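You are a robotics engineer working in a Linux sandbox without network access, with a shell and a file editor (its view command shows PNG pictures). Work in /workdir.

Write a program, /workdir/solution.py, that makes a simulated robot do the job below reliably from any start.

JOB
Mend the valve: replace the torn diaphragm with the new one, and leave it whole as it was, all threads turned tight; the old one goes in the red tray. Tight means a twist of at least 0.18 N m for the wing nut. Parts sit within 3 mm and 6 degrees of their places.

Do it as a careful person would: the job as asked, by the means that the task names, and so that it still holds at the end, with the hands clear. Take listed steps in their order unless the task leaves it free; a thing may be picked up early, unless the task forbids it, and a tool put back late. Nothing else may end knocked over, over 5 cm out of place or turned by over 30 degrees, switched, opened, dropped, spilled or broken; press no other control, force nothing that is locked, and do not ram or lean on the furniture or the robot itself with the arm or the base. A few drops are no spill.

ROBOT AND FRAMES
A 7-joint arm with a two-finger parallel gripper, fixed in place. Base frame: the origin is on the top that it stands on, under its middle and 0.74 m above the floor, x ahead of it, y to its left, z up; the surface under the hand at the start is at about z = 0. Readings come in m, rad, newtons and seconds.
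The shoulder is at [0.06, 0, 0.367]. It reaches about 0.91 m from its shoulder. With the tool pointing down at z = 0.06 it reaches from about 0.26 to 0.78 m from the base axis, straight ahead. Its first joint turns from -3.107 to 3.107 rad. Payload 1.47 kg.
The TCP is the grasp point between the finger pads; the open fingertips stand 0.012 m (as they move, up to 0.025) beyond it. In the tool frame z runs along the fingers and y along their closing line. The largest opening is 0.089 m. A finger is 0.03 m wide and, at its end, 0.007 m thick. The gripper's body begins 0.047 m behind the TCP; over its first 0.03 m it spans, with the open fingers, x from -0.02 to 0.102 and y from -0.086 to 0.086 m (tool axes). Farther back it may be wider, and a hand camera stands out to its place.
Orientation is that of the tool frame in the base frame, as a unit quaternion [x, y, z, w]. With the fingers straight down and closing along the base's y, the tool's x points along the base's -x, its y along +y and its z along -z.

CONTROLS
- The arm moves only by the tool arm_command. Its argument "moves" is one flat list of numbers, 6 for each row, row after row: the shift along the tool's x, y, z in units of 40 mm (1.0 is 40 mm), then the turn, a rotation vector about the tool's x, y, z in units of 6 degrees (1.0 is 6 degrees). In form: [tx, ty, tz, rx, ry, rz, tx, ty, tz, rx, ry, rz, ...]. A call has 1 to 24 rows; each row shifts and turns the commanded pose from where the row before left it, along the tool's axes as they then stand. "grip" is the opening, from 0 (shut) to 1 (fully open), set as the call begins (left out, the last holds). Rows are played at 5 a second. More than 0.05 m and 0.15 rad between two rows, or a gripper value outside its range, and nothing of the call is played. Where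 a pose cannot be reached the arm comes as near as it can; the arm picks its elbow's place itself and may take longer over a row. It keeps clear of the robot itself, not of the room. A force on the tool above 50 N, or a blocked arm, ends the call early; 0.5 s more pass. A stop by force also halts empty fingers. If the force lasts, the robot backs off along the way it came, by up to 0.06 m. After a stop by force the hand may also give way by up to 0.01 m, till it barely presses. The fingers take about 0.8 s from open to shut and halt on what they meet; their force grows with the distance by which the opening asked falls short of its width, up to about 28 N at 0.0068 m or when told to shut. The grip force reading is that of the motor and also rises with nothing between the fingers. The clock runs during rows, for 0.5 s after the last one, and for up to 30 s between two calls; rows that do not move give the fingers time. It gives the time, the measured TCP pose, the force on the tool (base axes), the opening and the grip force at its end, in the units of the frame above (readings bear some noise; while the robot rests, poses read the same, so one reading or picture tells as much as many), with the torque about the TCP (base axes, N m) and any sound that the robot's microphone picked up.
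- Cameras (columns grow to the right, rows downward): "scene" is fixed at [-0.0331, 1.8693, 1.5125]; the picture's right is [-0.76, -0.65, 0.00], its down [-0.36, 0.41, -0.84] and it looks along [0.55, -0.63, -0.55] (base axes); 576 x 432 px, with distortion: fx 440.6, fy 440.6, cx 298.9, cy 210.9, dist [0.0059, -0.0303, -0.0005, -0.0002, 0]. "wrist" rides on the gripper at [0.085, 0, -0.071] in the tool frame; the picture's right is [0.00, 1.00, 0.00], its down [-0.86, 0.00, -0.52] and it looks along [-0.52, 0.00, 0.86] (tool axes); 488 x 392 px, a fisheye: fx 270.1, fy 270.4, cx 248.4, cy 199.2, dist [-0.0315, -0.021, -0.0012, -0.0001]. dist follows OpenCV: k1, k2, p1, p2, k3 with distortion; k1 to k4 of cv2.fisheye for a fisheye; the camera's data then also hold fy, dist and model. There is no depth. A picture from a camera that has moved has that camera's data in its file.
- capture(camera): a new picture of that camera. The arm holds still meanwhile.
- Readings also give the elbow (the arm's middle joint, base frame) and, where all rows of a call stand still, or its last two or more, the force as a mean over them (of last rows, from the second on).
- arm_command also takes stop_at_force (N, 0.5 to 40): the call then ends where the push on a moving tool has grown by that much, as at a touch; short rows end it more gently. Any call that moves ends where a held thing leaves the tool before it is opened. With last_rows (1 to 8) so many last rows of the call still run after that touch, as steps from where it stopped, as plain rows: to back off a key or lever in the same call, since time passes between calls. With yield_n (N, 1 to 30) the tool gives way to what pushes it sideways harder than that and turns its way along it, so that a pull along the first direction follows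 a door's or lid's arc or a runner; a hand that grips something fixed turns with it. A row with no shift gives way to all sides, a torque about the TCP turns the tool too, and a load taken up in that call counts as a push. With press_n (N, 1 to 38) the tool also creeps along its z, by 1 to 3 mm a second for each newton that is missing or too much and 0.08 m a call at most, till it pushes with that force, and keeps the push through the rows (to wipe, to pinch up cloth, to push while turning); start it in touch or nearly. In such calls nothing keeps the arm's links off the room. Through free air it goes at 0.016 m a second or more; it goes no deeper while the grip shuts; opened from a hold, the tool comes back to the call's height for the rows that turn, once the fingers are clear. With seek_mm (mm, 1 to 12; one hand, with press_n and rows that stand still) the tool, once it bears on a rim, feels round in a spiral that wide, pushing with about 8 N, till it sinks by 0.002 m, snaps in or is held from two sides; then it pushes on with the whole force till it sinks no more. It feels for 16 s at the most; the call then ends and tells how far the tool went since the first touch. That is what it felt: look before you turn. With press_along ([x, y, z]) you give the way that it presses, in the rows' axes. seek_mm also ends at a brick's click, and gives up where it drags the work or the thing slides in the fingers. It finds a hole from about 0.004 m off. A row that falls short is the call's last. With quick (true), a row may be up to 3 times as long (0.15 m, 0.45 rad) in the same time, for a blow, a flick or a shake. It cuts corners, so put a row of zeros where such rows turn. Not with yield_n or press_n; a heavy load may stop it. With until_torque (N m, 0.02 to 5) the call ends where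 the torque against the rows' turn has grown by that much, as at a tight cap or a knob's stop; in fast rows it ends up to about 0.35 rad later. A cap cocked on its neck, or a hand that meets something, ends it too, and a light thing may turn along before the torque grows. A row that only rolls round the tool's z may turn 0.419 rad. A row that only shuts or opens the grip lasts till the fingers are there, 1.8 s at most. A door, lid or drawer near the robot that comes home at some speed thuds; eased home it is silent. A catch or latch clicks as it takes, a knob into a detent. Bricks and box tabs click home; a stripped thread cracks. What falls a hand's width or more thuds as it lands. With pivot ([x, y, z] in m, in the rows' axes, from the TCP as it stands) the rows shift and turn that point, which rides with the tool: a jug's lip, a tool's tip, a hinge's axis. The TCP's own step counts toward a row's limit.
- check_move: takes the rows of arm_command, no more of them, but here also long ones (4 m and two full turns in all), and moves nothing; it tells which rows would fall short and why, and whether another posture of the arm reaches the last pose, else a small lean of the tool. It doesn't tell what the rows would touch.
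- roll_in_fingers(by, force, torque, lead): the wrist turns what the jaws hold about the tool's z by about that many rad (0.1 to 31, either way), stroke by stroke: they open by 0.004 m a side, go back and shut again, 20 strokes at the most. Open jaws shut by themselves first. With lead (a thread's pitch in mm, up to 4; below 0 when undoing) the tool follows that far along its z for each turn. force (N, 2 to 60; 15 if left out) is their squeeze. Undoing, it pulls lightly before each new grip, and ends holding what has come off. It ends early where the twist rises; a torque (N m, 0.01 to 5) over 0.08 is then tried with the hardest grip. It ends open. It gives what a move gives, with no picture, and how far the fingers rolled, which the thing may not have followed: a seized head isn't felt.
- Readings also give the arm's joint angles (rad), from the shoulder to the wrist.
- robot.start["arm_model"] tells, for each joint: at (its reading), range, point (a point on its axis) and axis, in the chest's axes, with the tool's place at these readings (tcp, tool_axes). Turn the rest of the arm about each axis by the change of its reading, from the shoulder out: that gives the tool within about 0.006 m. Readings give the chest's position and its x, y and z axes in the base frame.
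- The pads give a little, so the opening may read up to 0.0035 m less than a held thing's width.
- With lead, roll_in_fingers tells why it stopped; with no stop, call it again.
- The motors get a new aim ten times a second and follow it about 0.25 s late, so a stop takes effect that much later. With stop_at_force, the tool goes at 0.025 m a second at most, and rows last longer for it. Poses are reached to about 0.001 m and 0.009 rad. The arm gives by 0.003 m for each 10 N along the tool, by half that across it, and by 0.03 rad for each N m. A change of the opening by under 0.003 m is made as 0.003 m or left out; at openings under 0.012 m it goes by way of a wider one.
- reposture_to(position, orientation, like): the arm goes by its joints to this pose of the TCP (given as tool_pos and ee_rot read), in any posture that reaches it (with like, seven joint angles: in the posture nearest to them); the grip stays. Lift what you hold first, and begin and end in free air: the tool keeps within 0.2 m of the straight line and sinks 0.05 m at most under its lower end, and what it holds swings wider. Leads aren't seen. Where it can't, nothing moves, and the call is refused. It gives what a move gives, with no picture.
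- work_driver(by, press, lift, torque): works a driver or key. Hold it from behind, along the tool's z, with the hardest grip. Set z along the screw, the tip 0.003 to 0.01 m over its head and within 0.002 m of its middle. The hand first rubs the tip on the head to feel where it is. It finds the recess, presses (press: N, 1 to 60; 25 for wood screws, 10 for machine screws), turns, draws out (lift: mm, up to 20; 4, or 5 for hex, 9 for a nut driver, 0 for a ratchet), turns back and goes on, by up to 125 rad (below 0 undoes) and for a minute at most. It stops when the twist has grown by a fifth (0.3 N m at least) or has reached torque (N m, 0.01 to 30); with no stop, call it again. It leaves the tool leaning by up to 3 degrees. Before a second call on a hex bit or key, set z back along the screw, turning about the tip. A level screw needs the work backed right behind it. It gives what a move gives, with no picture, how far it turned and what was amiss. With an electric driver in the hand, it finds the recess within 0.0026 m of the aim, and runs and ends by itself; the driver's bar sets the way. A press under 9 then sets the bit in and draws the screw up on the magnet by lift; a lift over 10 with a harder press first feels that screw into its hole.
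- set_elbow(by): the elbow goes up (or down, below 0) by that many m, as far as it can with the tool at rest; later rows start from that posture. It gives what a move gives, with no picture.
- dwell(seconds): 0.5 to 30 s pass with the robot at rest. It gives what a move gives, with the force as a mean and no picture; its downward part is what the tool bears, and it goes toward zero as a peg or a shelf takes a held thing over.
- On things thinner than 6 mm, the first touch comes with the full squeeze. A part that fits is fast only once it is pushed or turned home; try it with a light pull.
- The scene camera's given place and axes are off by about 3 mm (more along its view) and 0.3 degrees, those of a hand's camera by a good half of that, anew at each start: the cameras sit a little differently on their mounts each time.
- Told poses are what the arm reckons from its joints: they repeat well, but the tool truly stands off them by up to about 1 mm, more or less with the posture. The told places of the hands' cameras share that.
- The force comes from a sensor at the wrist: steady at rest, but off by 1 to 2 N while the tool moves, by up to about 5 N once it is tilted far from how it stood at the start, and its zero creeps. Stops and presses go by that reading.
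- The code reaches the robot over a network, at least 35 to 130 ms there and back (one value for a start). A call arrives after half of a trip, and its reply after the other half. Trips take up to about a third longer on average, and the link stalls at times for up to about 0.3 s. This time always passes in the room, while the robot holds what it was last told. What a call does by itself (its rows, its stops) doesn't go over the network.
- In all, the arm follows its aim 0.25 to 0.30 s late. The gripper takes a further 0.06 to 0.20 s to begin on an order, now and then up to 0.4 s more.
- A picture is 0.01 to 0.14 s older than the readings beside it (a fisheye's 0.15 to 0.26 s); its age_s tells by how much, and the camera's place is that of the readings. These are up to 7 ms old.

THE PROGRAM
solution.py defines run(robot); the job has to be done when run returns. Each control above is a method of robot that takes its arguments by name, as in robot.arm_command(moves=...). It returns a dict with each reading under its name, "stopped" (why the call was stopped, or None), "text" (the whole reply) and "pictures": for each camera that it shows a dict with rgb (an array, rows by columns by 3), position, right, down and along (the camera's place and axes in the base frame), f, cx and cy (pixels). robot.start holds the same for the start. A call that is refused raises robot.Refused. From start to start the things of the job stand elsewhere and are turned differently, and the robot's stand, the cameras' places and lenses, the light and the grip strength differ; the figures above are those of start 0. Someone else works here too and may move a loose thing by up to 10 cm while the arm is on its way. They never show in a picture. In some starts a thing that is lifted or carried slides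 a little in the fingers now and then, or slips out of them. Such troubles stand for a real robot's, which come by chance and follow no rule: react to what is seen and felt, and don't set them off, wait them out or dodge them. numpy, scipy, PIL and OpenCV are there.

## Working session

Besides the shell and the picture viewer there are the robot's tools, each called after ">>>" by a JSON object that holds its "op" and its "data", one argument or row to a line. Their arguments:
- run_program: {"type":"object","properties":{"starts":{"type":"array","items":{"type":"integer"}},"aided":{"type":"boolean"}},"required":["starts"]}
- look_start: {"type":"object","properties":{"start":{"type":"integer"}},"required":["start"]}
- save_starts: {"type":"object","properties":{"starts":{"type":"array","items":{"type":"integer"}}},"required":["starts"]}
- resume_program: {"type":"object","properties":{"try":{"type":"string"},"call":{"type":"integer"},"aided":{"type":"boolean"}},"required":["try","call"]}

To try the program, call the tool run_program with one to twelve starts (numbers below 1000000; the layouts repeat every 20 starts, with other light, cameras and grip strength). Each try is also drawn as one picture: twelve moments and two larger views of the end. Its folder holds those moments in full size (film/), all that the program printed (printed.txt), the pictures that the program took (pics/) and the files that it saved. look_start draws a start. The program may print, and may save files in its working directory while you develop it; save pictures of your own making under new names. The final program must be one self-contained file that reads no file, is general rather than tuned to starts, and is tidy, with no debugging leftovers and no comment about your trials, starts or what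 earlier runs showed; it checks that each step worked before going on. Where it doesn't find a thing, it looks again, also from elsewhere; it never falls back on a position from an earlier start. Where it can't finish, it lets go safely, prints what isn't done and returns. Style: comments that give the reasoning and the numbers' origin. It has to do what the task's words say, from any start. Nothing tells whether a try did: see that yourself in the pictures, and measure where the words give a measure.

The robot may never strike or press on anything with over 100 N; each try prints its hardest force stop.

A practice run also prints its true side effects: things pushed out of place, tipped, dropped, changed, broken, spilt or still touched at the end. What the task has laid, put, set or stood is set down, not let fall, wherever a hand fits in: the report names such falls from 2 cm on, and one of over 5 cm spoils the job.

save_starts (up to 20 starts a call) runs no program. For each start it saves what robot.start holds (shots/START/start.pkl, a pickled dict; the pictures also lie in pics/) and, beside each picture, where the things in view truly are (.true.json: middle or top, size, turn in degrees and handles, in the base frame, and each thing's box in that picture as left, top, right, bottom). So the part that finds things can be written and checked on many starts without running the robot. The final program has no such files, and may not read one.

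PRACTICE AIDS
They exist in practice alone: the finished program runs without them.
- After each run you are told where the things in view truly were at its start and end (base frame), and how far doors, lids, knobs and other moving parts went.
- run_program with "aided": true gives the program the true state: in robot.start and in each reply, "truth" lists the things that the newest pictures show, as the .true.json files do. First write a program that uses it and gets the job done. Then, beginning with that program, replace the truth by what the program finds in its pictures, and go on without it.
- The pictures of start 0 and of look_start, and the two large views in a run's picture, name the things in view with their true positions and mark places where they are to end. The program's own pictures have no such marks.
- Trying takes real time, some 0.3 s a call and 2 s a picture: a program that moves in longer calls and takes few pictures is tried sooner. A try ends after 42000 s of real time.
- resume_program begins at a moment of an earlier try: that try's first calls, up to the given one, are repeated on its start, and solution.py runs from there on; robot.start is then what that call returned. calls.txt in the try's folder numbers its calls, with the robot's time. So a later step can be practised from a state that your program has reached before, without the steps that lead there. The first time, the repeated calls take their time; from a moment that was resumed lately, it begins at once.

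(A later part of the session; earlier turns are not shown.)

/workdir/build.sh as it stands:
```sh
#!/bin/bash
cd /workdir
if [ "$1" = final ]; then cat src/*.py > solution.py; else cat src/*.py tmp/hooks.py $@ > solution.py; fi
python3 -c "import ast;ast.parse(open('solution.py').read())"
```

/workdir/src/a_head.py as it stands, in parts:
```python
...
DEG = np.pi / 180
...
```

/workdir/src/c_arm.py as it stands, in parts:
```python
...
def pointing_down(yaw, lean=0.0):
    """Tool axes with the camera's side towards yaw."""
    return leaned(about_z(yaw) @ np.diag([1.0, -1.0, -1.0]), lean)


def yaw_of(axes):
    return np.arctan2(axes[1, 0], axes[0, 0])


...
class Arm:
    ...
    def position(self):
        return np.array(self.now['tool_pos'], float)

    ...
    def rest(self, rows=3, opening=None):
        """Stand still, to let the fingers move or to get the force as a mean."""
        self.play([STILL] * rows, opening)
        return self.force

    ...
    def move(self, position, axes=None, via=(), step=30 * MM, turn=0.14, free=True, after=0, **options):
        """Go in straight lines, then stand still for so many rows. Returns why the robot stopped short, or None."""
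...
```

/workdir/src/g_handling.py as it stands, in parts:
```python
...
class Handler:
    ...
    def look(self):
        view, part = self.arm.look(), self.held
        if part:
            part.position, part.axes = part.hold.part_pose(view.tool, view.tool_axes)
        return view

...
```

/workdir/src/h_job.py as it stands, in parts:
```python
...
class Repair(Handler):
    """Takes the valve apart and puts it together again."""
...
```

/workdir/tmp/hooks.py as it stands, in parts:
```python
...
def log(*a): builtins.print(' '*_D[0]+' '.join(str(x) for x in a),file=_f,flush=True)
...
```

```bash
cd /workdir; cat runs/021_start1/log.txt | cut -c1-220 | grep -v "turn_nut\|close_on(.*nut" | head -230
```

```text
0s c0 > survey()
 c2 p0 reposture() ->  p [470.  -80.4 340.2] yaw -0 lean 0 F [0.2 0.  0.2] Mz 0.00 gap 88.8 
 c18 p8 search_part(new diaphragm:lost) -> True at [ 212.7 -112.9   -3.3] tilt 0 TRUE-est [ 6.3 -0.1  7.7] tilt 0/0 yaw -150 
28s c18 > take_from_valve(cap:valve)
 valve p9 True [-0.3  1. ] 0.08 agree 0.84
 c22 p9 approach(cap:valve) ->  p [ 393.1 -121.6  132.8] yaw -85 lean -0 F [0.2 0.1 0.1] Mz -0.01 gap 46.0 
 c23 p9 close_on(cap:valve) ->  p [ 393.2 -121.5  132.8] yaw -85 lean -0 F [1.3 0.2 0.1] Mz 0.01 gap 24.0 
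 ! c24 48.4 None pop
 c25 p9 lift(cap:valve) ->  p [ 392.9 -121.7  144.2] yaw -85 lean -0 F [0.2 0.2 0.2] Mz -0.01 gap 24.0 
49s c25 > set_down(cap:hand, bench)
 c31 p9 let_go(cap:hand) ->  p [535.6 -73.3  68.4] yaw -9 lean -0 F [0.3 0.1 0.2] Mz -0.01 gap 46.0 
 part p10 cap True [ 1.1 -0.3] 0.0 agree 0.86 TRUE-est [ 0.  -0.8  0.3] tilt 0/0 yaw -0
61s c32 > take_from_valve(coil:valve)
 valve p11 True [ 0.3 -0.1] -0.07 agree 0.75
 c36 p11 approach(coil:valve) ->  p [ 393.4 -122.1  117.9] yaw -85 lean 0 F [0.  0.1 0.4] Mz -0.01 gap 56.0 
 c37 p11 close_on(coil:valve) ->  p [ 393.3 -122.1  117.9] yaw -85 lean 0 F [0.2 0.2 0.5] Mz -0.01 gap 34.0 
 ! c39 76.1 stopped in row 6: the held thing left the tool; the commanded pose is now the measured one 
 c40 X lift(coil:valve) the coil has slipped out of the fingers | p [ 392.8 -122.2  145.6] yaw -85 lean 0 F [ 0.1  0.  -0.1] Mz -0.01 gap 0.0 q [-0.5 -0.   0.2  2.7  0.   0.5  1.1]
c40 X take_from_valve(coil:valve) the coil has slipped out of the fingers | p [ 392.8 -122.2  145.6] yaw -85 lean 0 F [ 0.1  0.  -0.1] Mz -0.01 gap 0.0 q [-0.5 -0.   0.2  2.7  0.   0.5  1.1]
PRINT Setback: the coil has slipped out of the fingers.
78s c40 > get_clear()
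82s c43 > find_part(coil:lost)
 c50 p14 search_part(coil:lost) -> True at [ 393.6 -123.1   74.9] tilt 0 TRUE-est [-0.1  0.2  0.1] tilt 0/0 yaw -1 cpu 31.4
98s c50 > take_from_valve(coil:valve)
 valve p15 True [-0.1 -0.1] -0.06 agree 0.76
 c54 p15 approach(coil:valve) ->  p [ 393.4 -121.8  117.2] yaw -84 lean 0 F [0.  0.  0.1] Mz -0.01 gap 56.0 
 c55 p15 close_on(coil:valve) ->  p [ 393.5 -121.8  117.3] yaw -84 lean 0 F [-0.1 -0.2  0.4] Mz -0.01 gap 34.0 
 c57 p15 lift(coil:valve) ->  p [ 392.8 -122.1  160.1] yaw -84 lean 0 F [ 0.   0.2 -0.4] Mz -0.01 gap 34.0 
143s c57 > set_down(coil:hand, bench)
 c63 p15 let_go(coil:hand) ->  p [367.8  52.1  84. ] yaw 10 lean 0 F [ 0.   0.  -0.1] Mz -0.01 gap 56.0 
 part p16 coil True [ 1.1 -0.3] 0.0 agree 0.88 TRUE-est [0.5 0.6 0. ] tilt 0/0 yaw 0
154s c64 > take_from_valve(first wing nut:valve)
 valve p17 True [-0.4 -0.9] -0.04 agree 0.89
 c68 p17 approach(first wing nut:valve) ->  p [ 350.3 -126.6  101.5] yaw 4 lean 0 F [-0.1  0.   0.2] Mz 0.00 gap 36.0 
 c133 p17 unscrew(first wing nut:valve) ->  p [ 350.1 -126.1  110.3] yaw 66 lean 0 F [ 0.2 -0.1 -0.1] Mz -0.01 gap 11.6 
 c135 p17 lift(first wing nut:valve) ->  p [ 349.5 -125.9  124.6] yaw 66 lean 0 F [ 0.1 -0.1  0.2] Mz -0.02 gap 11.6 
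320s c135 > set_down(first wing nut:hand, bench)
 c142 p17 let_go(first wing nut:hand) ->  p [596.5 -40.1  68.7] yaw -4 lean 0 F [ 0.4 -0.1  0.1] Mz -0.01 gap 36.0 
 part p18 first wing nut True [ 0.2 -0. ] -0.5 agree 0.79 TRUE-est [ 0.3  0.  -0. ] tilt 0/0 yaw 180
333s c143 > take_from_valve(second wing nut:valve)
 valve p19 True [-0.5 -0.2] -0.03 agree 0.83
 c149 p19 approach(second wing nut:valve) ->  p [ 435.  -119.6  102.2] yaw 4 lean -0 F [ 0.  -0.1  0.2] Mz -0.01 gap 36.0 
 c218 p19 unscrew(second wing nut:valve) ->  p [ 435.1 -118.2  110. ] yaw 73 lean -0 F [0.1 0.  0.4] Mz -0.01 gap 11.6 
 c220 p19 lift(second wing nut:valve) ->  p [ 435.1 -118.3  125. ] yaw 73 lean -0 F [ 0.1 -0.3  0.2] Mz -0.01 gap 11.6 
502s c220 > set_down(second wing nut:hand, bench)
 c226 p19 let_go(second wing nut:hand) ->  p [334.5 135.7  68.5] yaw 26 lean -0 F [0.1 0.  0.5] Mz -0.01 gap 36.0 
 part p20 second wing nut True [-0.9  0.1] -1.0 agree 0.83 TRUE-est [ 0.9 -0.  -0. ] tilt 0/0 yaw -179
515s c227 > take_from_valve(bracket:valve)
 valve p21 True [0.1 0.2] -0.25 agree 0.82
 c231 p21 approach(bracket:valve) ->  p [ 392.2 -122.8   94. ] yaw 5 lean -0 F [0.3 0.  0.6] Mz -0.01 gap 56.0 
 c232 p21 close_on(bracket:valve) ->  p [ 392.3 -122.9   94.1] yaw 5 lean -0 F [ 0.5 -0.3  0.7] Mz -0.01 gap 34.0 
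 c234 p21 lift(bracket:valve) ->  p [ 392.1 -122.4  142.9] yaw 5 lean -0 F [ 0.2  0.1 -0.1] Mz -0.01 gap 34.0 
530s c234 > set_down(bracket:hand, bench)
 c240 p21 let_go(bracket:hand) ->  p [500.8  31.8  66.9] yaw 4 lean -0 F [ 0.  -0.1  0.4] Mz -0.01 gap 55.6 
 part p22 bracket True [-0.6 -0.5] 0.0 agree 0.94 TRUE-est [0.7 0.2 0.2] tilt 0/0 yaw -0
542s c241 > take_from_valve(bonnet:valve)
 valve p23 True [0.1 1. ] 0.52 agree 0.80
 c245 p23 approach(bonnet:valve) ->  p [ 392.3 -121.5  111.6] yaw -85 lean -0 F [0.2 0.  0.5] Mz -0.01 gap 36.4 
 c246 p23 close_on(bonnet:valve) ->  p [ 392.3 -121.5  111.6] yaw -85 lean -0 F [ 0.3 -0.2  0.6] Mz -0.01 gap 14.8 
 c248 p23 lift(bonnet:valve) ->  p [ 392.5 -121.7  157. ] yaw -85 lean -0 F [ 0.1 -0.1  0.1] Mz -0.01 gap 14.8 
558s c248 > set_down(bonnet:hand, bench)
 c254 p23 let_go(bonnet:hand) ->  p [422.8 131.6 108.6] yaw 20 lean 0 F [0.  0.1 0.4] Mz -0.01 gap 36.8 
 part p24 bonnet True [0.9 0.3] 0.0 agree 0.80 TRUE-est [-0.4 -0.4  0.4] tilt 0/0 yaw 0
570s c255 > take_from_valve(plunger:valve)
 valve p25 True [ 0.2 -0. ] -0.10 agree 0.78
 c259 p25 approach(plunger:valve) ->  p [ 393.1 -122.1   94.8] yaw -84 lean -0 F [0.  0.  0.6] Mz -0.01 gap 30.0 
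 c260 p25 close_on(plunger:valve) ->  p [ 393.  -122.1   94.6] yaw -85 lean -0 F [0.2 0.  0.5] Mz -0.01 gap 8.0 
 c262 p25 lift(plunger:valve) ->  p [ 393.4 -121.5  107.7] yaw -85 lean -0 F [0.1 0.  0.1] Mz -0.01 gap 8.0 
585s c262 > set_down(plunger:hand, bench)
 c268 p25 let_go(plunger:hand) ->  p [ 521.8 -196.1   81.4] yaw -23 lean 0 F [ 0.  -0.2  0.4] Mz -0.01 gap 29.6 
 part p26 plunger True [ 0.5 -0.7] 0.0 agree 0.94 TRUE-est [-0.3 -0.3  0. ] tilt 0/0 yaw 0
596s c269 > take_from_valve(torn diaphragm:valve)
 valve p27 True [-0.1 -0. ] -0.02 agree 0.76
 c273 p27 approach(torn diaphragm:valve) ->  p [ 392.9 -121.8   77.9] yaw -85 lean 0 F [-0.1 -0.1  0.4] Mz -0.01 gap 36.8 
 c274 p27 close_on(torn diaphragm:valve) ->  p [ 392.9 -121.8   78.3] yaw -85 lean 0 F [-0.2 -0.4  1.9] Mz -0.01 gap 8.0 
 c276 p27 lift(torn diaphragm:valve) ->  p [ 392.4 -121.9   89.2] yaw -85 lean 0 F [ 0.  -0.2  0.2] Mz -0.01 gap 8.0 
609s c276 > discard(torn diaphragm:hand)
 615s c278 > set_down(torn diaphragm:hand, tray)
  c284 p28 let_go(torn diaphragm:hand) ->  p [ 225.6 -285.5   79.8] yaw -60 lean 0 F [0.1 0.  0.5] Mz -0.01 gap 37.2 
  part p29 torn diaphragm True [ 0.8 -0.4] 0.0 agree 0.72 TRUE-est [ 0.2 -0.7 -0. ] tilt 0/0 yaw -0
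627s c285 > find_part(new diaphragm:lost)
 c287 p29 reposture() ->  p [ 235.6 -303.   339.4] yaw -60 lean -0 F [-0.1  0.   0.5] Mz -0.01 gap 37.2 
 c293 p32 search_part(new diaphragm:lost) -> True at [ 218.4 -112.3    4. ] tilt 0 TRUE-est [ 0.6 -0.7  0.4] tilt 0/0 yaw -150 
647s c293 > pick_up(new diaphragm:loose)
 part p33 new diaphragm True [-0.9  1. ] 0.0 agree 0.79 TRUE-est [ 1.5 -1.6  0.4] tilt 0/0 yaw -150
 hold pinch 0 offset [12.5 -0.  30. ] opening 35 righting -28
 c298 p33 approach(new diaphragm:lost) ->  p [ 218.6 -113.8   36.2] yaw -60 lean -28 F [ 0.  -0.1  0.3] Mz -0.02 gap 35.6 
 part p34 new diaphragm True [-0.3  0.8] 0.0 agree 0.62 TRUE-est [ 1.8 -2.4  0.4] tilt 0/0 yaw -150
 c300 p34 close_on(new diaphragm:lost) ->  p [ 219.  -114.2   37.6] yaw -60 lean -28 F [ 0.4 -0.4  4.5] Mz -0.01 gap 8.0 
 c302 p34 lift(new diaphragm:lost) ->  p [ 221.8 -118.9   46.6] yaw -60 lean -28 F [-0.1 -0.1  0.2] Mz -0.03 gap 8.0 
666s c302 > set_down(new diaphragm:hand, bench)
 c309 p34 let_go(new diaphragm:hand) ->  p [577.4 144.3  70.6] yaw 15 lean -28 F [-0.1  0.3  0.5] Mz 0.00 gap 35.2 
 part p35 new diaphragm True [ 1.1 -0.3] 0.0 agree 0.83 TRUE-est [1.9 0.3 0.4] tilt 0/0 yaw -150
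684s c310 > pick_up(new diaphragm:loose)
 part p36 new diaphragm True [0.7 0.4] 0.0 agree 0.86 TRUE-est [ 1.1 -0.1  0.4] tilt 0/0 yaw -150
 c315 p36 approach(new diaphragm:lost) ->  p [556.6 137.5  32.7] yaw 15 lean -0 F [-0.1 -0.1  0.6] Mz -0.01 gap 38.0 
 part p37 new diaphragm True [-0.6 -0.1] 0.0 agree 0.75 TRUE-est [ 1.7 -0.1  0.4] tilt 0/0 yaw -150
 c317 p37 close_on(new diaphragm:lost) ->  p [557.1 137.3  33.1] yaw 15 lean -0 F [-0.1  0.1  2. ] Mz -0.01 gap 8.0 
 c319 p37 lift(new diaphragm:lost) ->  p [556.5 137.9  44.4] yaw 15 lean -0 F [-0.1  0.   0.5] Mz -0.02 gap 8.0 
697s c319 > fit(new diaphragm:hand)
 valve p38 True [-0.3  0.2] -0.07 agree 0.72
 c328 p38 insert(new diaphragm:hand) ->  p [ 392.3 -122.8   78.4] yaw -85 lean 0 F [0.1 0.  0.8] Mz -0.01 gap 8.0 
 c331 p38 let_go(new diaphragm:hand) ->  p [ 391.1 -121.1  119.8] yaw -85 lean 0 F [ 0.  -0.2  0.5] Mz -0.01 gap 37.2 
 valve p39 True [ 0.  -0.3] 0.12 agree 0.76
 c333 p39 check_seat(new diaphragm:valve) ->  valve TRUE-est [-0.4 -1.1  0.4] tilt 0/0 yaw 1 
716s c333 > pick_up(plunger:loose)
 part p40 plunger True [0.2 0.2] 0.0 agree 0.93 TRUE-est [-0.5 -0.4  0. ] tilt 0/0 yaw 0
 c338 p40 approach(plunger:lost) ->  p [ 521.6 -196.4   39.5] yaw -30 lean 0 F [-0.2  0.1  0.6] Mz -0.01 gap 30.0 
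 part p41 plunger True [ 0.2 -0.4] 0.0 agree 0.71 TRUE-est [-0.7 -0.1  0. ] tilt 0/0 yaw 0
 c340 p41 close_on(plunger:lost) ->  p [ 521.4 -196.2   39.7] yaw -30 lean 0 F [-0.2  0.1  0.7] Mz -0.01 gap 8.0 
 c342 p41 lift(plunger:lost) ->  p [ 521.1 -196.3   51.7] yaw -30 lean 0 F [0.1 0.  0.5] Mz -0.02 gap 8.0 
730s c342 > fit(plunger:hand)
 valve p42 True [0.1 0.3] -0.04 agree 0.77
 c352 p42 press() ->  p [ 392.8 -122.1   95.4] yaw -85 lean -0 F [-0.2  0.   0.7] Mz -0.01 gap 8.0 
 c352 p42 insert(plunger:hand) ->  p [ 392.8 -122.1   95.4] yaw -85 lean -0 F [-0.2  0.   0.7] Mz -0.01 gap 8.0 
 c355 p42 let_go(plunger:hand) ->  p [ 392.  -121.8  138.7] yaw -85 lean -0 F [-0.5  0.   0.7] Mz -0.01 gap 29.6 
 valve p43 True [-0.   0.1] -0.07 agree 0.79
 c357 p43 check_seat(plunger:valve) ->  valve TRUE-est [ 0.5 -0.4  0. ] tilt 0/0 yaw 11 
748s c357 > pick_up(bonnet:loose)
 part p44 bonnet True [-0.6 -0.3] 0.0 agree 0.78 TRUE-est [ 0.2 -0.1  0.4] tilt 0/0 yaw 0
 c362 p44 approach(bonnet:lost) ->  p [423.4 132.2  66.5] yaw 15 lean 0 F [-0.4 -0.1  0.8] Mz -0.01 gap 36.4 
 part p45 bonnet True [0.1 0.2] 0.0 agree 0.83 TRUE-est [ 0.1 -0.4  0.4] tilt 0/0 yaw 0
 c364 p45 close_on(bonnet:lost) ->  p [423.4 132.2  66.6] yaw 15 lean 0 F [-0.5 -0.1  0.7] Mz -0.01 gap 14.8 
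 c366 p45 lift(bonnet:lost) ->  p [423.  132.1  78.3] yaw 15 lean 0 F [-0.2  0.   0.3] Mz -0.01 gap 14.8 
763s c366 > fit(bonnet:hand)
 valve p46 True [ 0.1 -0.4] -0.56 agree 0.79
 c372 p46 insert(bonnet:hand) ->  p [ 393.  -121.3  111.5] yaw -85 lean -0 F [-0.2 -0.2  1.2] Mz -0.01 gap 14.8 
 c375 p46 let_go(bonnet:hand) ->  p [ 393.6 -120.3  153.5] yaw -85 lean -0 F [-0.1  0.1  0.7] Mz -0.01 gap 36.8 
 valve p47 True [-0.   0.1] 0.64 agree 0.80
 c377 p47 check_seat(bonnet:valve) ->  valve TRUE-est [ 0.5 -0.2  0.4] tilt 0/0 yaw 7 
782s c377 > pick_up(bracket:loose)
 part p48 bracket True [0.2 0.3] 0.0 agree 0.90 TRUE-est [ 0.5 -0.1  0.2] tilt 0/0 yaw -0
 c382 p48 approach(bracket:lost) ->  p [500.1  31.9  25.6] yaw 4 lean -0 F [-0.2  0.   0.9] Mz -0.01 gap 56.0 
 part p49 bracket True [ 0. -0.] -0.0 agree 0.90 TRUE-est [ 0.5 -0.1  0.2] tilt 0/0 yaw -0
 c384 p49 close_on(bracket:lost) ->  p [500.2  31.8  25.6] yaw 4 lean 0 F [-0.2  0.1  0.7] Mz -0.01 gap 34.0 
 c386 p49 lift(bracket:lost) ->  p [500.   31.4  37.9] yaw 4 lean 0 F [-0.2 -0.1  0. ] Mz -0.01 gap 34.0 
798s c386 > fit(bracket:hand)
 valve p50 True [-0.3 -0.5] -0.38 agree 0.80
 c394 p50 insert(bracket:hand) ->  p [ 392.1 -122.8   94.4] yaw 5 lean -0 F [-0.3 -0.1  1.5] Mz 0.00 gap 34.0 
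 c397 p50 let_go(bracket:hand) ->  p [ 392.  -122.8  136.3] yaw 5 lean -0 F [-0.2 -0.2  0.9] Mz -0.01 gap 55.6 
 valve p51 True [-0.3 -0.4] -0.03 agree 0.79
 c399 p51 check_seat(bracket:valve) ->  valve TRUE-est [ 0.  -0.3  0.2] tilt 0/0 yaw 0 
820s c399 > pick_up(second wing nut:loose)
 part p52 second wing nut True [0.2 0.1] -0.2 agree 0.73 TRUE-est [ 0.7 -0.1  0. ] tilt 0/0 yaw -179
 c405 p52 approach(second wing nut:lost) ->  p [335.4 136.1  27.2] yaw 7 lean -0 F [-0.3 -0.2  1. ] Mz -0.01 gap 35.6 
 part p53 second wing nut True [-1.4 -0.5] 1.2 agree 0.67 TRUE-est [2.1 0.4 0. ] tilt 0/0 yaw 180
 c409 p53 lift(second wing nut:lost) ->  p [335.5 136.1  39.6] yaw 7 lean 0 F [-0.4 -0.2  0.8] Mz -0.01 gap 12.4 
835s c409 > fit(second wing nut:hand)
 valve p54 True [ 0.2 -0.3] -0.31 agree 0.73
 c414 p54 insert(second wing nut:hand) ->  p [ 435.7 -118.   106.7] yaw 72 lean 0 F [-0.5 -0.1  0.8] Mz -0.01 gap 12.4 
 844s c414 > screw_on(second wing nut:valve)
  ! c475 1004.6 stopped in row 3: the torque grew by the amount asked; the commanded pose is now the measured one 
  c493 p54 tighten(second wing nut:valve) -> True p [ 435.4 -118.2  101.7] yaw 14 lean -0 F [-2.8  2.2  1.9] Mz 0.24 gap 12.0 
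1026s c495 > pick_up(first wing nut:loose)
 part p55 first wing nut True [-0.2  0. ] -0.1 agree 0.76 TRUE-est [ 0.6  0.  -0. ] tilt 0/0 yaw 180
 c501 p55 approach(first wing nut:lost) ->  p [596.5 -39.8  27.1] yaw -22 lean -0 F [-0.2 -0.1  0.7] Mz -0.02 gap 36.0 
 part p56 first wing nut True [-0.2  0.3] 0.1 agree 0.65 TRUE-est [ 0.8 -0.3  0. ] tilt 0/0 yaw 180
 c505 p56 lift(first wing nut:lost) ->  p [596.3 -39.8  39.1] yaw -22 lean -0 F [-0.4  0.   0.5] Mz -0.02 gap 12.4 
1041s c505 > fit(first wing nut:hand)
 valve p57 True [ 0.7 -0.2] 0.72 agree 0.69
 c516 p57 press() ->  p [ 350.3 -126.8  110.7] yaw 66 lean 0 F [-2.5  1.8  7.4] Mz -0.02 gap 12.4 
 ! c517 1062.4 stopped in row 2: it sank and bears again, or is held from two sides; the commanded pose is now the measured one 
 c517 p57 press() ->  p [ 349.5 -125.6  106.6] yaw 66 lean -1 F [-0.6  0.2  1.6] Mz 0.00 gap 12.4 
 c517 p57 insert(first wing nut:hand) ->  p [ 349.5 -125.6  106.6] yaw 66 lean -1 F [-0.6  0.2  1.6] Mz 0.00 gap 12.4 
 1062s c517 > screw_on(first wing nut:valve)
  ! c567 1200.5 stopped in row 23: the torque grew by the amount asked; the commanded pose is now the measured one 
  c581 p57 tighten(first wing nut:valve) -> False p [ 349.9 -126.1  102.1] yaw -178 lean -0 F [-0.1 -0.8  0.7] Mz 0.45 gap 12.0 
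  ! c585 1221.2 stopped in row 2: the torque grew by the amount asked; the commanded pose is now the measured one 
  c590 p57 tighten(first wing nut:valve) -> True p [ 350.3 -126.1  102.5] yaw -8 lean 0 F [2.7 0.2 0.7] Mz 0.24 gap 12.0 
1229s c592 > pick_up(coil:loose)
 part p58 coil True [ 0.1 -0.3] 0.0 agree 0.88 TRUE-est [0.4 0.9 0. ] tilt 0/0 yaw 0
 c597 p58 approach(coil:lost) ->  p [369.4  52.   42.3] yaw 10 lean -0 F [-0.5  0.2  0.7] Mz -0.03 gap 56.0 
 part p59 coil True [0.3 0.4] 0.0 agree 0.75 TRUE-est [0.1 0.5 0. ] tilt 0/0 yaw 0
 c599 p59 close_on(coil:lost) ->  p [369.8  52.1  42.5] yaw 10 lean -0 F [-0.6  0.2  0.8] Mz -0.03 gap 34.0 
 c601 p59 lift(coil:lost) ->  p [369.2  52.1  55. ] yaw 10 lean -0 F [-0.3  0.  -0.2] Mz -0.04 gap 34.0 
1243s c601 > fit(coil:hand)
 valve p60 True [-0.5  1.6] -0.30 agree 0.75
 c611 p60 insert(coil:hand) ->  p [ 392.1 -122.   117. ] yaw -85 lean 0 F [-0.6  0.   0.9] Mz -0.03 gap 34.0 
 c614 p60 let_go(coil:hand) ->  p [ 391.8 -122.7  159. ] yaw -85 lean 0 F [-0.3  0.   0.6] Mz -0.03 gap 56.0 
 valve p61 True [-0.3 -0. ] -0.03 agree 0.73
 c618 p62 check_seat(coil:valve) ->  valve TRUE-est [ 0.4 -0.4  0. ] tilt 0/0 yaw 0 
1270s c618 > pick_up(cap:loose)
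 part p63 cap True [-0.2 -0.7] 0.0 agree 0.88 TRUE-est [ 0.2 -0.1  0.3] tilt 0/0 yaw -0
 c623 p63 approach(cap:lost) ->  p [536.5 -73.9  27. ] yaw -15 lean -0 F [-0.4  0.   0.4] Mz -0.03 gap 46.0 
 part p64 cap True [-0.5 -0.2] 0.0 agree 0.72 TRUE-est [0.7 0.1 0.3] tilt 0/0 yaw -0
 c625 p64 close_on(cap:lost) ->  p [536.4 -73.7  26.8] yaw -15 lean -0 F [-0.4  0.1  0.5] Mz -0.03 gap 23.6 
 c627 p64 lift(cap:lost) ->  p [536.6 -73.9  38.2] yaw -15 lean 0 F [-0.4  0.2  0.7] Mz -0.03 gap 23.6 
1285s c627 > fit(cap:hand)
 valve p65 True [ 0.4 -0.1] 0.01 agree 0.79
 c635 p65 press() ->  p [ 392.5 -121.7  137.6] yaw -85 lean -0 F [-4.2  0.5  8.6] Mz -0.04 gap 23.6 
 ! c636 1304.1 stopped in row 2: it sank and bears again, or is held from two sides; the commanded pose is now the measured one 
 c636 p65 press() ->  p [ 391.6 -122.5  133.9] yaw -84 lean -0 F [-0.5  1.2  1.3] Mz -0.03 gap 23.6 
 c636 p65 insert(cap:hand) ->  p [ 391.6 -122.5  133.9] yaw -84 lean -0 F [-0.5  1.2  1.3] Mz -0.03 gap 23.6 
 c639 p65 let_go(cap:hand) ->  p [ 390.6 -122.6  176. ] yaw -84 lean -0 F [-0.5  0.3  0.4] Mz -0.03 gap 46.0 
 valve p66 True [-0.5  0.3] 0.04 agree 0.80
 c641 p66 check_seat(cap:valve) ->  valve TRUE-est [ 0.  -1.6  1.3] tilt 0/0 yaw 7 
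1309s c641 > press_home(cap:valve)
 valve p67 True [ 0.2 -0.2] -0.08 agree 0.81
 ! c646 1316.9 None snap
 c646 p67 press() ->  p [ 392.9 -122.1  142.2] yaw -85 lean -0 F [-6.6  0.8 17. ] Mz -0.03 gap 0.0 
part p68 torn diaphragm True [0.2 0.6] 0.0 agree 0.78 TRUE-est [-0.  -1.2 -0. ] tilt 0/0 yaw -0
1322s c649 > withdraw()
PRINT The valve is mended.
END cpu 62
```

```bash
cd /workdir && tail -45 runs/021_start0/log.txt | cut -c1-220
```

```text
 part p42 bracket True [-0.3  0.1] -0.0 agree 0.85 TRUE-est [-0.9  0.3  0.2] tilt 0/0 yaw -0
 c358 p42 close_on(bracket:lost) ->  p [476.2 146.6  25.1] yaw 20 lean 0 F [-0.2  0.1  0.3] Mz 0.01 gap 33.9 
 ! c359 702.4 stopped in row 8: the held thing left the tool; the commanded pose is now the measured one 
 c360 X lift(bracket:lost) the bracket has slipped out of the fingers | p [476.2 146.8  31.3] yaw 20 lean 0 F [0. 0. 0.] Mz 0.01 gap 0.0 q [-0.3  0.7  0.5  2.3 -0.8  0.4  0.6]
c360 X pick_up(bracket:loose) the bracket has slipped out of the fingers | p [476.2 146.8  31.3] yaw 20 lean 0 F [0. 0. 0.] Mz 0.01 gap 0.0 q [-0.3  0.7  0.5  2.3 -0.8  0.4  0.6]
PRINT Setback: the bracket has slipped out of the fingers.
704s c360 > get_clear()
713s c363 > find_part(bracket:lost)
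 c365 p42 reposture() ->  p [476.3 146.9 340.4] yaw 19 lean 0 F [0.  0.  0.3] Mz 0.02 gap 36.0 
 Traceback (most recent call last):
  File "solution.py", line 1959, in run
    try: _run(robot); log('END cpu %.0f'%(_time.process_time()-t0))
         ~~~~^^^^^^^
  File "solution.py", line 1856, in run
    stage()
    ~~~~~^^
  File "solution.py", line 1823, in mend
    self.work_through([(part, 'valve') for part in [spare, *outer[::-1]]])
    ~~~~~~~~~~~~~~~~~^^^^^^^^^^^^^^^^^^^^^^^^^^^^^^^^^^^^^^^^^^^^^^^^^^^^^
  File "solution.py", line 1806, in work_through
    self.advance(part, goal)
    ~~~~~~~~~~~~^^^^^^^^^^^^
  File "solution.py", line 1930, in _ad
    pickle.dump(_state(self),open('s%04d.pkl'%_N[1],'wb')); return _adv(self,part,goal)
                                                                   ~~~~^^^^^^^^^^^^^^^^
  File "solution.py", line 1766, in advance
    return self.locate(part, goal)
           ~~~~~~~~~~~^^^^^^^^^^^^
  File "solution.py", line 1748, in locate
    self.find_part(part)
    ~~~~~~~~~~~~~~^^^^^^
  File "solution.py", line 1912, in w
    try: r=fn(self,*a,**k)
           ~~^^^^^^^^^^^^^
  File "solution.py", line 1400, in find_part
    if scene.search_part(views, part, near) or scene.search_part(views, part, tiles_round(station, 0.11)):
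       ~~~~~~~~~~~~~~~~~^^^^^^^^^^^^^^^^^^^
  File "solution.py", line 1912, in w
    try: r=fn(self,*a,**k)
           ~~^^^^^^^^^^^^^
  File "solution.py", line 955, in search_part
    if rests is None and min(level_distance(middle, seat) for middle in middles) < 2 * TILE:
                         ~~~^^^^^^^^^^^^^^^^^^^^^^^^^^^^^^^^^^^^^^^^^^^^^^^^^^^^
ValueError: min() iterable argument is empty
```

```bash
cd /workdir && awk '/screw_on\(second/,/pick_up\(first/' runs/021_start1/log.txt | cut -c1-200 | tail -22; awk '/screw_on\(first/,/pick_up\(coil/' runs/021_start1/log.txt | cut -c1-200 | tail -28; awk '/take_from_valve\(first/,/set_down\(first/' runs/021_start1/log.txt | cut -c1-200
```

```text
  c445 p54 turn_nut(second wing nut:valve) -> False rise 1.80 p [ 435.5 -118.1  104. ] yaw -108 lean -0 F [-0.1  0.2  1. ] Mz 0.01 gap 12.4 
  c448 p54 close_on(second wing nut:valve) ->  p [ 435.5 -117.7  104.4] yaw 72 lean 0 F [-1.3  0.   1. ] Mz -0.02 gap 12.4 
  c449 p54 turn_nut(second wing nut:valve) -> False rise 1.40 p [ 435.2 -119.   103.8] yaw -108 lean -0 F [-1.9 -2.9  1.7] Mz 0.01 gap 12.4 
  c452 p54 close_on(second wing nut:valve) ->  p [ 435.5 -118.2  104.1] yaw 73 lean 0 F [-1.  -0.2  0.9] Mz -0.01 gap 12.4 
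  c453 p54 turn_nut(second wing nut:valve) -> False rise 0.99 p [ 435.4 -118.5  103.7] yaw -108 lean -0 F [-1.6 -2.2  0.8] Mz 0.00 gap 12.4 
  c460 p54 close_on(second wing nut:valve) ->  p [ 435.6 -118.   102.5] yaw 72 lean -0 F [-2.7  0.3  0.9] Mz -0.02 gap 12.4 
  c461 p54 turn_nut(second wing nut:valve) -> False rise 0.59 p [ 435.3 -118.5  102.2] yaw -108 lean -0 F [-2.6 -2.5  0.7] Mz 0.01 gap 12.4 
  c464 p54 close_on(second wing nut:valve) ->  p [ 435.6 -118.   102.7] yaw 72 lean 0 F [-2.1  0.5  1.1] Mz -0.02 gap 12.4 
  c465 p54 turn_nut(second wing nut:valve) -> False rise 0.19 p [ 435.6 -118.1  102.3] yaw -108 lean -0 F [ 1.  -0.2  0.6] Mz -0.04 gap 12.4 
  c469 p54 close_on(second wing nut:valve) ->  p [ 435.4 -118.3  102.5] yaw 72 lean 0 F [-2.9  0.6  0.7] Mz -0.02 gap 12.4 
  c470 p54 turn_nut(second wing nut:valve) -> False rise -0.21 p [ 435.4 -118.5  102.1] yaw -108 lean -0 F [-0.8 -0.1  0.7] Mz -0.04 gap 12.4 
  c474 p54 close_on(second wing nut:valve) ->  p [ 435.1 -118.8  101.9] yaw 72 lean -0 F [-2.7  0.6  0.9] Mz -0.03 gap 12.4 
  ! c475 1004.6 stopped in row 3: the torque grew by the amount asked; the commanded pose is now the measured one 
  c475 p54 turn_nut(second wing nut:valve) -> True rise -0.24 p [ 435.  -118.7  101.9] yaw 57 lean 0 F [-1.5  0.5  0.6] Mz -0.12 gap 11.6 
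  c477 p54 turn_nut(second wing nut:valve) -> False rise -0.26 p [ 434.9 -118.5  101.9] yaw 48 lean 0 F [-2.7 -0.6  0.7] Mz 0.18 gap 11.6 
  c479 p54 turn_nut(second wing nut:valve) -> False rise -0.28 p [ 435.  -118.4  101.8] yaw 38 lean -0 F [-4.2 -0.8  2.3] Mz 0.22 gap 11.6 
  c481 p54 turn_nut(second wing nut:valve) -> False rise -0.30 p [ 435.  -118.3  101.8] yaw 28 lean -0 F [-3.8 -0.9  1.4] Mz 0.27 gap 12.0 
  c483 p54 turn_nut(second wing nut:valve) -> False rise -0.32 p [ 435.2 -118.2  101.8] yaw 19 lean -0 F [-4.9 -1.1  2.8] Mz 0.32 gap 12.0 
  c487 p54 turn_nut(second wing nut:valve) -> False rise -0.32 p [ 435.3 -118.2  101.7] yaw 16 lean -0 F [-2.8  1.1  2. ] Mz 0.41 gap 12.0 
  c490 p54 turn_nut(second wing nut:valve) -> False rise -0.33 p [ 435.3 -118.2  101.7] yaw 15 lean -0 F [-3.5  1.4  2.1] Mz 0.38 gap 12.4 
  c493 p54 tighten(second wing nut:valve) -> True p [ 435.4 -118.2  101.7] yaw 14 lean -0 F [-2.8  2.2  1.9] Mz 0.24 gap 12.0 
1026s c495 > pick_up(first wing nut:loose)
  c540 p57 turn_nut(first wing nut:valve) -> False rise 2.20 p [ 349.2 -126.   104.8] yaw -114 lean 0 F [ 1.4 -0.3 -2.4] Mz -0.05 gap 12.4 
  c544 p57 close_on(first wing nut:valve) ->  p [ 349.3 -125.8  104.3] yaw 66 lean 0 F [-1.7  0.5  0.9] Mz -0.01 gap 12.4 
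  c545 p57 turn_nut(first wing nut:valve) -> False rise 1.80 p [ 349.2 -125.8  103.9] yaw -114 lean -0 F [ 0.2 -0.4  0.9] Mz -0.05 gap 12.4 
  c548 p57 close_on(first wing nut:valve) ->  p [ 349.4 -125.6  103.9] yaw 66 lean 0 F [-0.8  0.1  1. ] Mz -0.01 gap 12.4 
  c549 p57 turn_nut(first wing nut:valve) -> False rise 1.39 p [ 349.2 -126.   103.8] yaw -114 lean 0 F [-1.6 -2.4  0.6] Mz 0.00 gap 12.4 
  c553 p57 close_on(first wing nut:valve) ->  p [ 349.3 -126.1  103.6] yaw 66 lean 0 F [-2.7  1.   0.8] Mz -0.02 gap 12.4 
  c554 p57 turn_nut(first wing nut:valve) -> False rise 0.99 p [ 349.5 -126.   103.2] yaw -114 lean 0 F [ 0.7 -0.4 -2.5] Mz -0.04 gap 12.4 
  c557 p57 close_on(first wing nut:valve) ->  p [ 349.3 -126.4  103.4] yaw 66 lean -0 F [-1.6  0.7  0.8] Mz -0.01 gap 12.4 
  c558 p57 turn_nut(first wing nut:valve) -> False rise 0.59 p [ 349.6 -125.9  103.1] yaw -114 lean -0 F [-2.   2.7  0.8] Mz 0.01 gap 12.4 
  c562 p57 close_on(first wing nut:valve) ->  p [ 349.3 -126.   102.8] yaw 66 lean 0 F [-2.7  1.   0.6] Mz -0.01 gap 12.4 
  c563 p57 turn_nut(first wing nut:valve) -> False rise 0.19 p [ 349.2 -126.2  102.4] yaw -114 lean -0 F [-0.7  0.3  0.9] Mz -0.03 gap 12.4 
  c566 p57 close_on(first wing nut:valve) ->  p [ 349.3 -126.   102.5] yaw 66 lean 0 F [-2.3  0.9  0.6] Mz 0.00 gap 12.4 
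  ! c567 1200.5 stopped in row 23: the torque grew by the amount asked; the commanded pose is now the measured one 
  c567 p57 turn_nut(first wing nut:valve) -> True rise -0.20 p [ 349.3 -126.1  102.1] yaw -109 lean 0 F [-0.8  0.3  0.7] Mz -0.06 gap 12.0 
  c569 p57 turn_nut(first wing nut:valve) -> False rise -0.22 p [ 349.3 -126.   102.2] yaw -119 lean -0 F [-0.4  0.   0.5] Mz 0.09 gap 12.4 
  c571 p57 turn_nut(first wing nut:valve) -> False rise -0.24 p [ 349.4 -126.   102.2] yaw -129 lean -0 F [-0.3 -0.1  0.5] Mz 0.04 gap 12.4 
  c573 p57 turn_nut(first wing nut:valve) -> False rise -0.26 p [ 349.4 -126.   102.1] yaw -139 lean -0 F [-0.5  0.1  0.9] Mz -0.05 gap 12.0 
  c575 p57 turn_nut(first wing nut:valve) -> False rise -0.28 p [ 349.6 -125.9  102.1] yaw -149 lean -0 F [-0.9 -0.3  1.4] Mz 0.18 gap 11.6 
  c577 p57 turn_nut(first wing nut:valve) -> False rise -0.30 p [ 349.7 -125.9  102.1] yaw -159 lean -0 F [-1.   0.1  1.7] Mz 0.25 gap 11.6 
  c579 p57 turn_nut(first wing nut:valve) -> False rise -0.32 p [ 349.7 -126.   102.1] yaw -168 lean -0 F [-0.8 -0.4  1.3] Mz 0.32 gap 12.0 
  c581 p57 turn_nut(first wing nut:valve) -> False rise -0.34 p [ 349.9 -126.1  102.1] yaw -178 lean -0 F [-0.1 -0.8  0.7] Mz 0.45 gap 12.0 
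  c581 p57 tighten(first wing nut:valve) -> False p [ 349.9 -126.1  102.1] yaw -178 lean -0 F [-0.1 -0.8  0.7] Mz 0.45 gap 12.0 
  c584 p57 close_on(first wing nut:valve) ->  p [ 350.1 -126.   102.5] yaw 1 lean 0 F [-1.4 -0.8  1.3] Mz 0.16 gap 12.0 
  ! c585 1221.2 stopped in row 2: the torque grew by the amount asked; the commanded pose is now the measured one 
  c585 p57 turn_nut(first wing nut:valve) -> True rise -0.34 p [ 350.1 -126.   102.4] yaw 1 lean 0 F [-0.4  0.2  0.6] Mz -0.16 gap 11.6 
  c587 p57 turn_nut(first wing nut:valve) -> False rise -0.36 p [ 350.4 -126.1  102.5] yaw -8 lean 0 F [ 1.4 -0.9  0.4] Mz 0.56 gap 12.4 
  c590 p57 tighten(first wing nut:valve) -> True p [ 350.3 -126.1  102.5] yaw -8 lean 0 F [2.7 0.2 0.7] Mz 0.24 gap 12.0 
1229s c592 > pick_up(coil:loose)
154s c64 > take_from_valve(first wing nut:valve)
 valve p17 True [-0.4 -0.9] -0.04 agree 0.89
 c68 p17 approach(first wing nut:valve) ->  p [ 350.3 -126.6  101.5] yaw 4 lean 0 F [-0.1  0.   0.2] Mz 0.00 gap 36.0 
 c69 p17 close_on(first wing nut:valve) ->  p [ 350.3 -126.6  101.5] yaw 4 lean 0 F [-0.8  0.   1.1] Mz 0.02 gap 12.4 
 c70 p17 turn_nut(first wing nut:valve) -> False rise 0.14 p [ 350.4 -126.6  101.5] yaw 66 lean 0 F [-0.5  0.   0.2] Mz 0.00 gap 11.6 
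 c74 p17 close_on(first wing nut:valve) ->  p [ 349.8 -127.3  102.2] yaw -114 lean -0 F [ 0.4 -0.7  0.2] Mz -0.01 gap 11.6 
 c75 p17 turn_nut(first wing nut:valve) -> False rise 0.54 p [ 350.4 -125.7  102.7] yaw 67 lean 0 F [2.3 1.7 0.1] Mz -0.03 gap 11.6 
 c78 p17 close_on(first wing nut:valve) ->  p [ 349.9 -126.9  102.2] yaw -114 lean 0 F [ 0.9 -0.6  0.1] Mz 0.00 gap 11.6 
 c79 p17 turn_nut(first wing nut:valve) -> False rise 0.94 p [ 350.1 -126.1  102.5] yaw 67 lean 0 F [1.9 3.  0.1] Mz -0.03 gap 11.6 
 c83 p17 close_on(first wing nut:valve) ->  p [ 350.2 -126.2  103.1] yaw -113 lean -0 F [-0.3  0.3  0.3] Mz 0.00 gap 11.6 
 c84 p17 turn_nut(first wing nut:valve) -> False rise 1.34 p [ 350.  -126.8  103.4] yaw 67 lean -0 F [-2.7 -1.9  3.3] Mz -0.03 gap 11.6 
 c88 p17 close_on(first wing nut:valve) ->  p [ 349.8 -126.6  103.6] yaw -113 lean -0 F [ 0.7 -0.4  0.2] Mz 0.00 gap 11.6 
 c89 p17 turn_nut(first wing nut:valve) -> False rise 1.74 p [ 349.9 -126.2  104. ] yaw 67 lean 0 F [-0.7  0.9  3.2] Mz -0.04 gap 11.6 
 c92 p17 close_on(first wing nut:valve) ->  p [ 350.  -126.2  103.5] yaw -114 lean -0 F [-0.3  0.5  0.4] Mz -0.01 gap 11.6 
 c93 p17 turn_nut(first wing nut:valve) -> False rise 2.14 p [ 349.9 -126.3  103.8] yaw 67 lean -0 F [-1.4  0.1  3.4] Mz 0.02 gap 11.6 
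 c97 p17 close_on(first wing nut:valve) ->  p [ 349.9 -126.7  104.2] yaw -113 lean -0 F [ 0.  -0.1  0.2] Mz 0.00 gap 11.6 
 c98 p17 turn_nut(first wing nut:valve) -> False rise 2.54 p [ 350.  -126.2  104.5] yaw 67 lean 0 F [-1.1  0.1  3.3] Mz -0.04 gap 11.6 
 c102 p17 close_on(first wing nut:valve) ->  p [ 350.1 -126.1  104.5] yaw -113 lean -0 F [0.3 0.  0.2] Mz 0.00 gap 11.6 
 c103 p17 turn_nut(first wing nut:valve) -> False rise 2.94 p [ 349.9 -126.3  104.9] yaw 67 lean -0 F [-0.1 -0.5  0.6] Mz -0.01 gap 11.6 
 c107 p17 close_on(first wing nut:valve) ->  p [ 349.8 -127.1  105.3] yaw -114 lean -0 F [ 0.5 -0.2  0.1] Mz -0.01 gap 11.6 
 c108 p17 turn_nut(first wing nut:valve) -> False rise 3.34 p [ 350.2 -125.8  105.8] yaw 67 lean 0 F [2.8 2.4 0.4] Mz -0.03 gap 11.6 
 c112 p17 close_on(first wing nut:valve) ->  p [ 349.9 -126.1  105.2] yaw -113 lean 0 F [ 0.7 -0.4  0.3] Mz -0.01 gap 11.6 
 c113 p17 turn_nut(first wing nut:valve) -> False rise 3.75 p [ 349.8 -126.7  105.6] yaw 67 lean 0 F [0.3 0.  0.5] Mz -0.02 gap 11.6 
 c116 p17 close_on(first wing nut:valve) ->  p [ 349.9 -126.3  105.1] yaw -113 lean -0 F [-1.   0.6  0.1] Mz 0.00 gap 11.6 
 c117 p17 turn_nut(first wing nut:valve) -> False rise 4.15 p [ 349.9 -126.3  105.5] yaw 67 lean 0 F [0.1 0.1 0.3] Mz -0.02 gap 11.6 
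 c121 p17 close_on(first wing nut:valve) ->  p [ 349.8 -126.   106. ] yaw -114 lean -0 F [-0.3  0.1  0.2] Mz -0.03 gap 11.6 
 c122 p17 turn_nut(first wing nut:valve) -> False rise 4.55 p [ 349.6 -126.3  106.4] yaw 67 lean 0 F [ 0.  -0.4  0.2] Mz -0.02 gap 11.6 
 c128 p17 close_on(first wing nut:valve) ->  p [ 349.7 -126.2  106. ] yaw -113 lean -0 F [-1.1  0.5  0.2] Mz -0.01 gap 11.6 
 c129 p17 turn_nut(first wing nut:valve) -> False rise 4.95 p [ 349.8 -126.   106.4] yaw 67 lean 0 F [0.2 0.1 0.2] Mz -0.01 gap 11.6 
 c133 p17 unscrew(first wing nut:valve) ->  p [ 350.1 -126.1  110.3] yaw 66 lean 0 F [ 0.2 -0.1 -0.1] Mz -0.01 gap 11.6 
 c135 p17 lift(first wing nut:valve) ->  p [ 349.5 -125.9  124.6] yaw 66 lean 0 F [ 0.1 -0.1  0.2] Mz -0.02 gap 11.6 
320s c135 > set_down(first wing nut:hand, bench)
```

View /workdir/runs/021_start1/film.png

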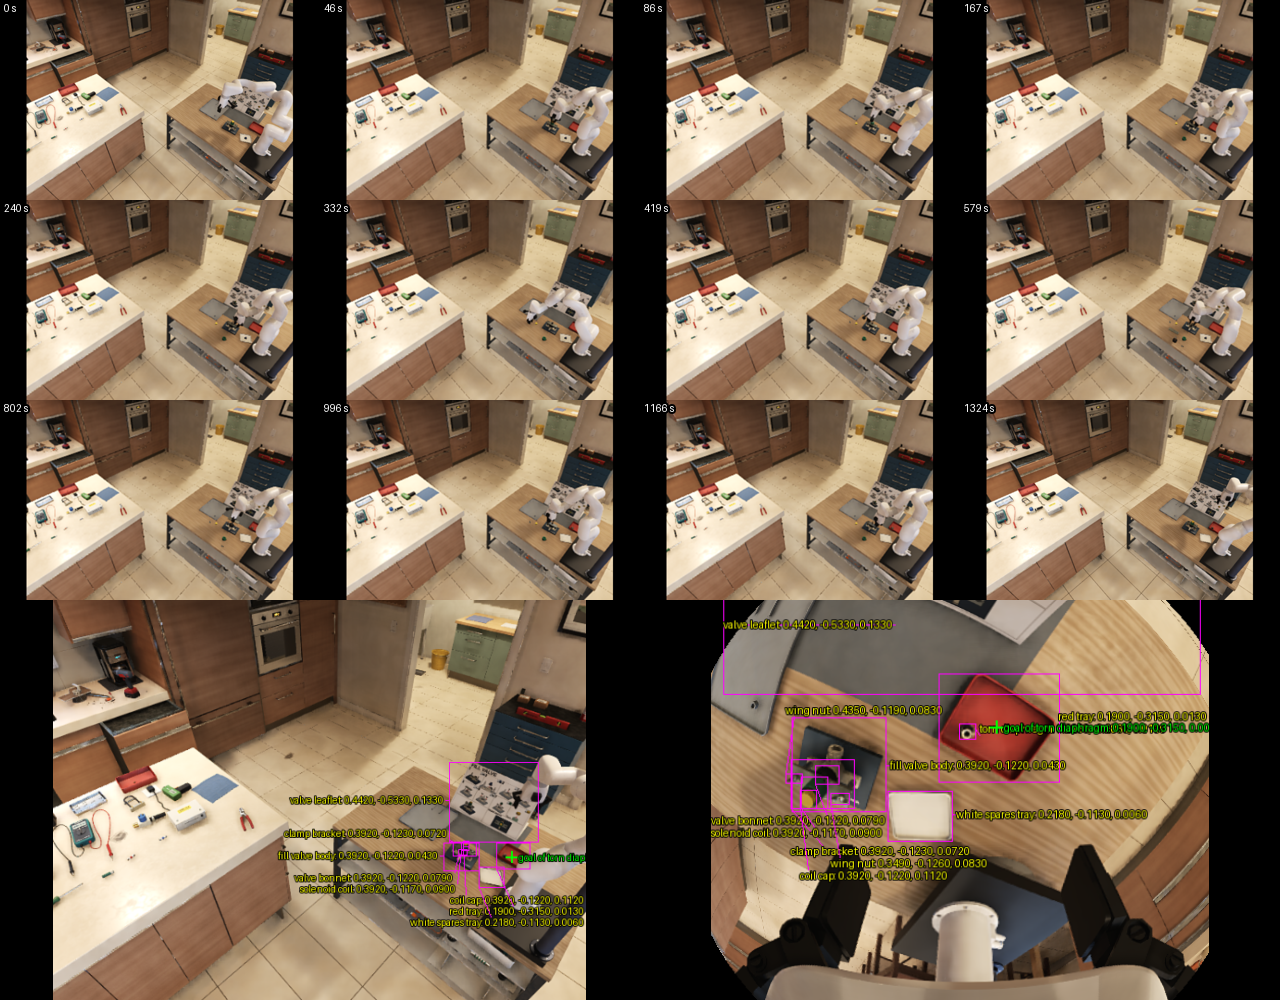

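```bash
cd /workdir && sed -n '66,72p;470,497p' runs/021_start1/calls.txt | cut -c1-200; tail -3 runs/021_start1/calls.txt; ls runs/021_start1 | grep -v "^p[0-9]" | tr '\n' ' '; cat runs/021_start1/printed.txt
```

```text
66 157.7 s capture
67 158.5 s arm_command
68 162.5 s arm_command
69 164.7 s arm_command
70 166.9 s arm_command
71 168.1 s arm_command
72 170.5 s arm_command
470 995.6 s arm_command
471 997.6 s arm_command
472 1000.0 s arm_command
473 1001.0 s arm_command
474 1003.4 s arm_command
475 1004.6 s arm_command
476 1005.6 s arm_command
477 1006.6 s arm_command
478 1007.6 s arm_command
479 1008.6 s arm_command
480 1009.6 s arm_command
481 1010.5 s arm_command
482 1011.5 s arm_command
483 1012.5 s arm_command
484 1013.5 s arm_command
485 1014.5 s arm_command
486 1015.5 s arm_command
487 1016.3 s arm_command
488 1017.3 s arm_command
489 1018.3 s arm_command
490 1019.0 s arm_command
491 1020.0 s arm_command
492 1021.0 s arm_command
493 1022.0 s arm_command
494 1025.0 s arm_command
495 1026.0 s arm_command
496 1026.2 s check_move
497 1028.9 s arm_command
649 1321.7 s capture
650 1322.6 s arm_command
651 1324.2 s arm_command
calls.txt film film.png log.txt pics printed.txt s0018.pkl s0032.pkl s0043.pkl s0050.pkl s0064.pkl s0143.pkl s0227.pkl s0241.pkl s0255.pkl s0269.pkl s0285.pkl s0293.pkl s0310.pkl s0333.pkl s0357.pkl s0377.pkl s0399.pkl s0495.pkl s0592.pkl s0618.pkl s0641.pkl solution.py Setback: the coil has slipped out of the fingers.
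The valve is mended.
```

```bash
cd /workdir && cat > tmp/x_torque.py <<'EOF'
def _run(robot):
    job=Repair(robot); arm=job.arm
    log(list(arm.now.keys()))
    p=arm.position.copy(); yaw=yaw_of(arm.axes)
    def step(d,rests=3):
        nonlocal yaw
        yaw+=d*DEG
        arm.move(p,pointing_down(yaw),free=False); ms=[arm.twist]; f=arm.force
        for _ in range(rests): arm.rest(2); ms.append(arm.twist)
        log('cmd %.1f yaw %.1f'%(np.degrees(yaw),np.degrees(yaw_of(arm.axes))),' '.join('%.2f'%m for m in ms),'F',arm.force,'gap %.1f'%(arm.gap*1000),'grip',arm.now['grip_force'])
    for _ in range(19): step(-3)
    log(arm.now['text'])
    arm.now=robot.dwell(seconds=2); log(arm.now['text'])
    for _ in range(4):
        v=job.look(); log([ (t['name'],t['yaw']) for t in arm.now['truth'] if 'nut' in t['name'] or 'body' in t['name']]); break
    for _ in range(32):
        step(3,2)
        if _%4==3: v=job.look(); log([ (t['name'],t['yaw']) for t in arm.now['truth'] if 'nut' in t['name'] or 'body' in t['name']])
EOF
./build.sh tmp/x_torque.py
```

```text
(no output)
```

>>> {"op": "resume_program", "data": {
  "try": "021_start1",
  "call": 474,
  "aided": true
}}

```text
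start 1: the program ran to its end; ended at 1167 s after 182 calls; force stops 0; side effects: fv nut0 is still touched; picture: runs/022_start1/film.png
truly, at the start (base frame, m): fill valve body middle [0.393, -0.123, 0.043], turned -175.0 degrees; new diaphragm middle [0.219, -0.113, 0.013], turned -150.0 degrees; valve bonnet middle [0.393, -0.123, 0.079], turned -175.0 degrees; clamp bracket middle [0.393, -0.123, 0.072], turned -175.0 degrees; solenoid coil middle [0.393, -0.118, 0.09], turned -175.0 degrees; wing nut middle [0.436, -0.119, 0.083], turned -175.0 degrees; wing nut middle [0.351, -0.127, 0.083], turned -175.0 degrees; coil cap middle [0.393, -0.123, 0.112], turned -175.0 degrees; scrap top [0.19, -0.315, 0.004], turned 180.0 degrees; white spares tray middle [0.219, -0.113, 0.006], turned -150.0 degrees
truly, at the end (base frame, m): fill valve body middle [0.393, -0.123, 0.043], turned -175.0 degrees; valve bonnet middle [0.393, -0.123, 0.079], turned -169.0 degrees; clamp bracket middle [0.393, -0.123, 0.072], turned -175.0 degrees; solenoid coil middle [0.365, 0.052, 0.015], turned -80.0 degrees; wing nut middle [0.436, -0.119, 0.083], turned -89.0 degrees; wing nut middle [0.597, -0.04, 0.008], turned 157.0 degrees; coil cap middle [0.537, -0.074, 0.006], turned -99.0 degrees; torn diaphragm middle [0.226, -0.286, 0.013], turned -150.0 degrees; scrap top [0.19, -0.315, 0.004], turned 180.0 degrees; white spares tray middle [0.218, -0.113, 0.006], turned -150.0 degrees; grey work tray middle [0.68, -0.26, 0.008], turned 180.0 degrees; red tray middle [0.19, -0.315, 0.013], turned 180.0 degrees; valve leaflet middle [0.442, -0.533, 0.133], turned -179.0 degrees
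```

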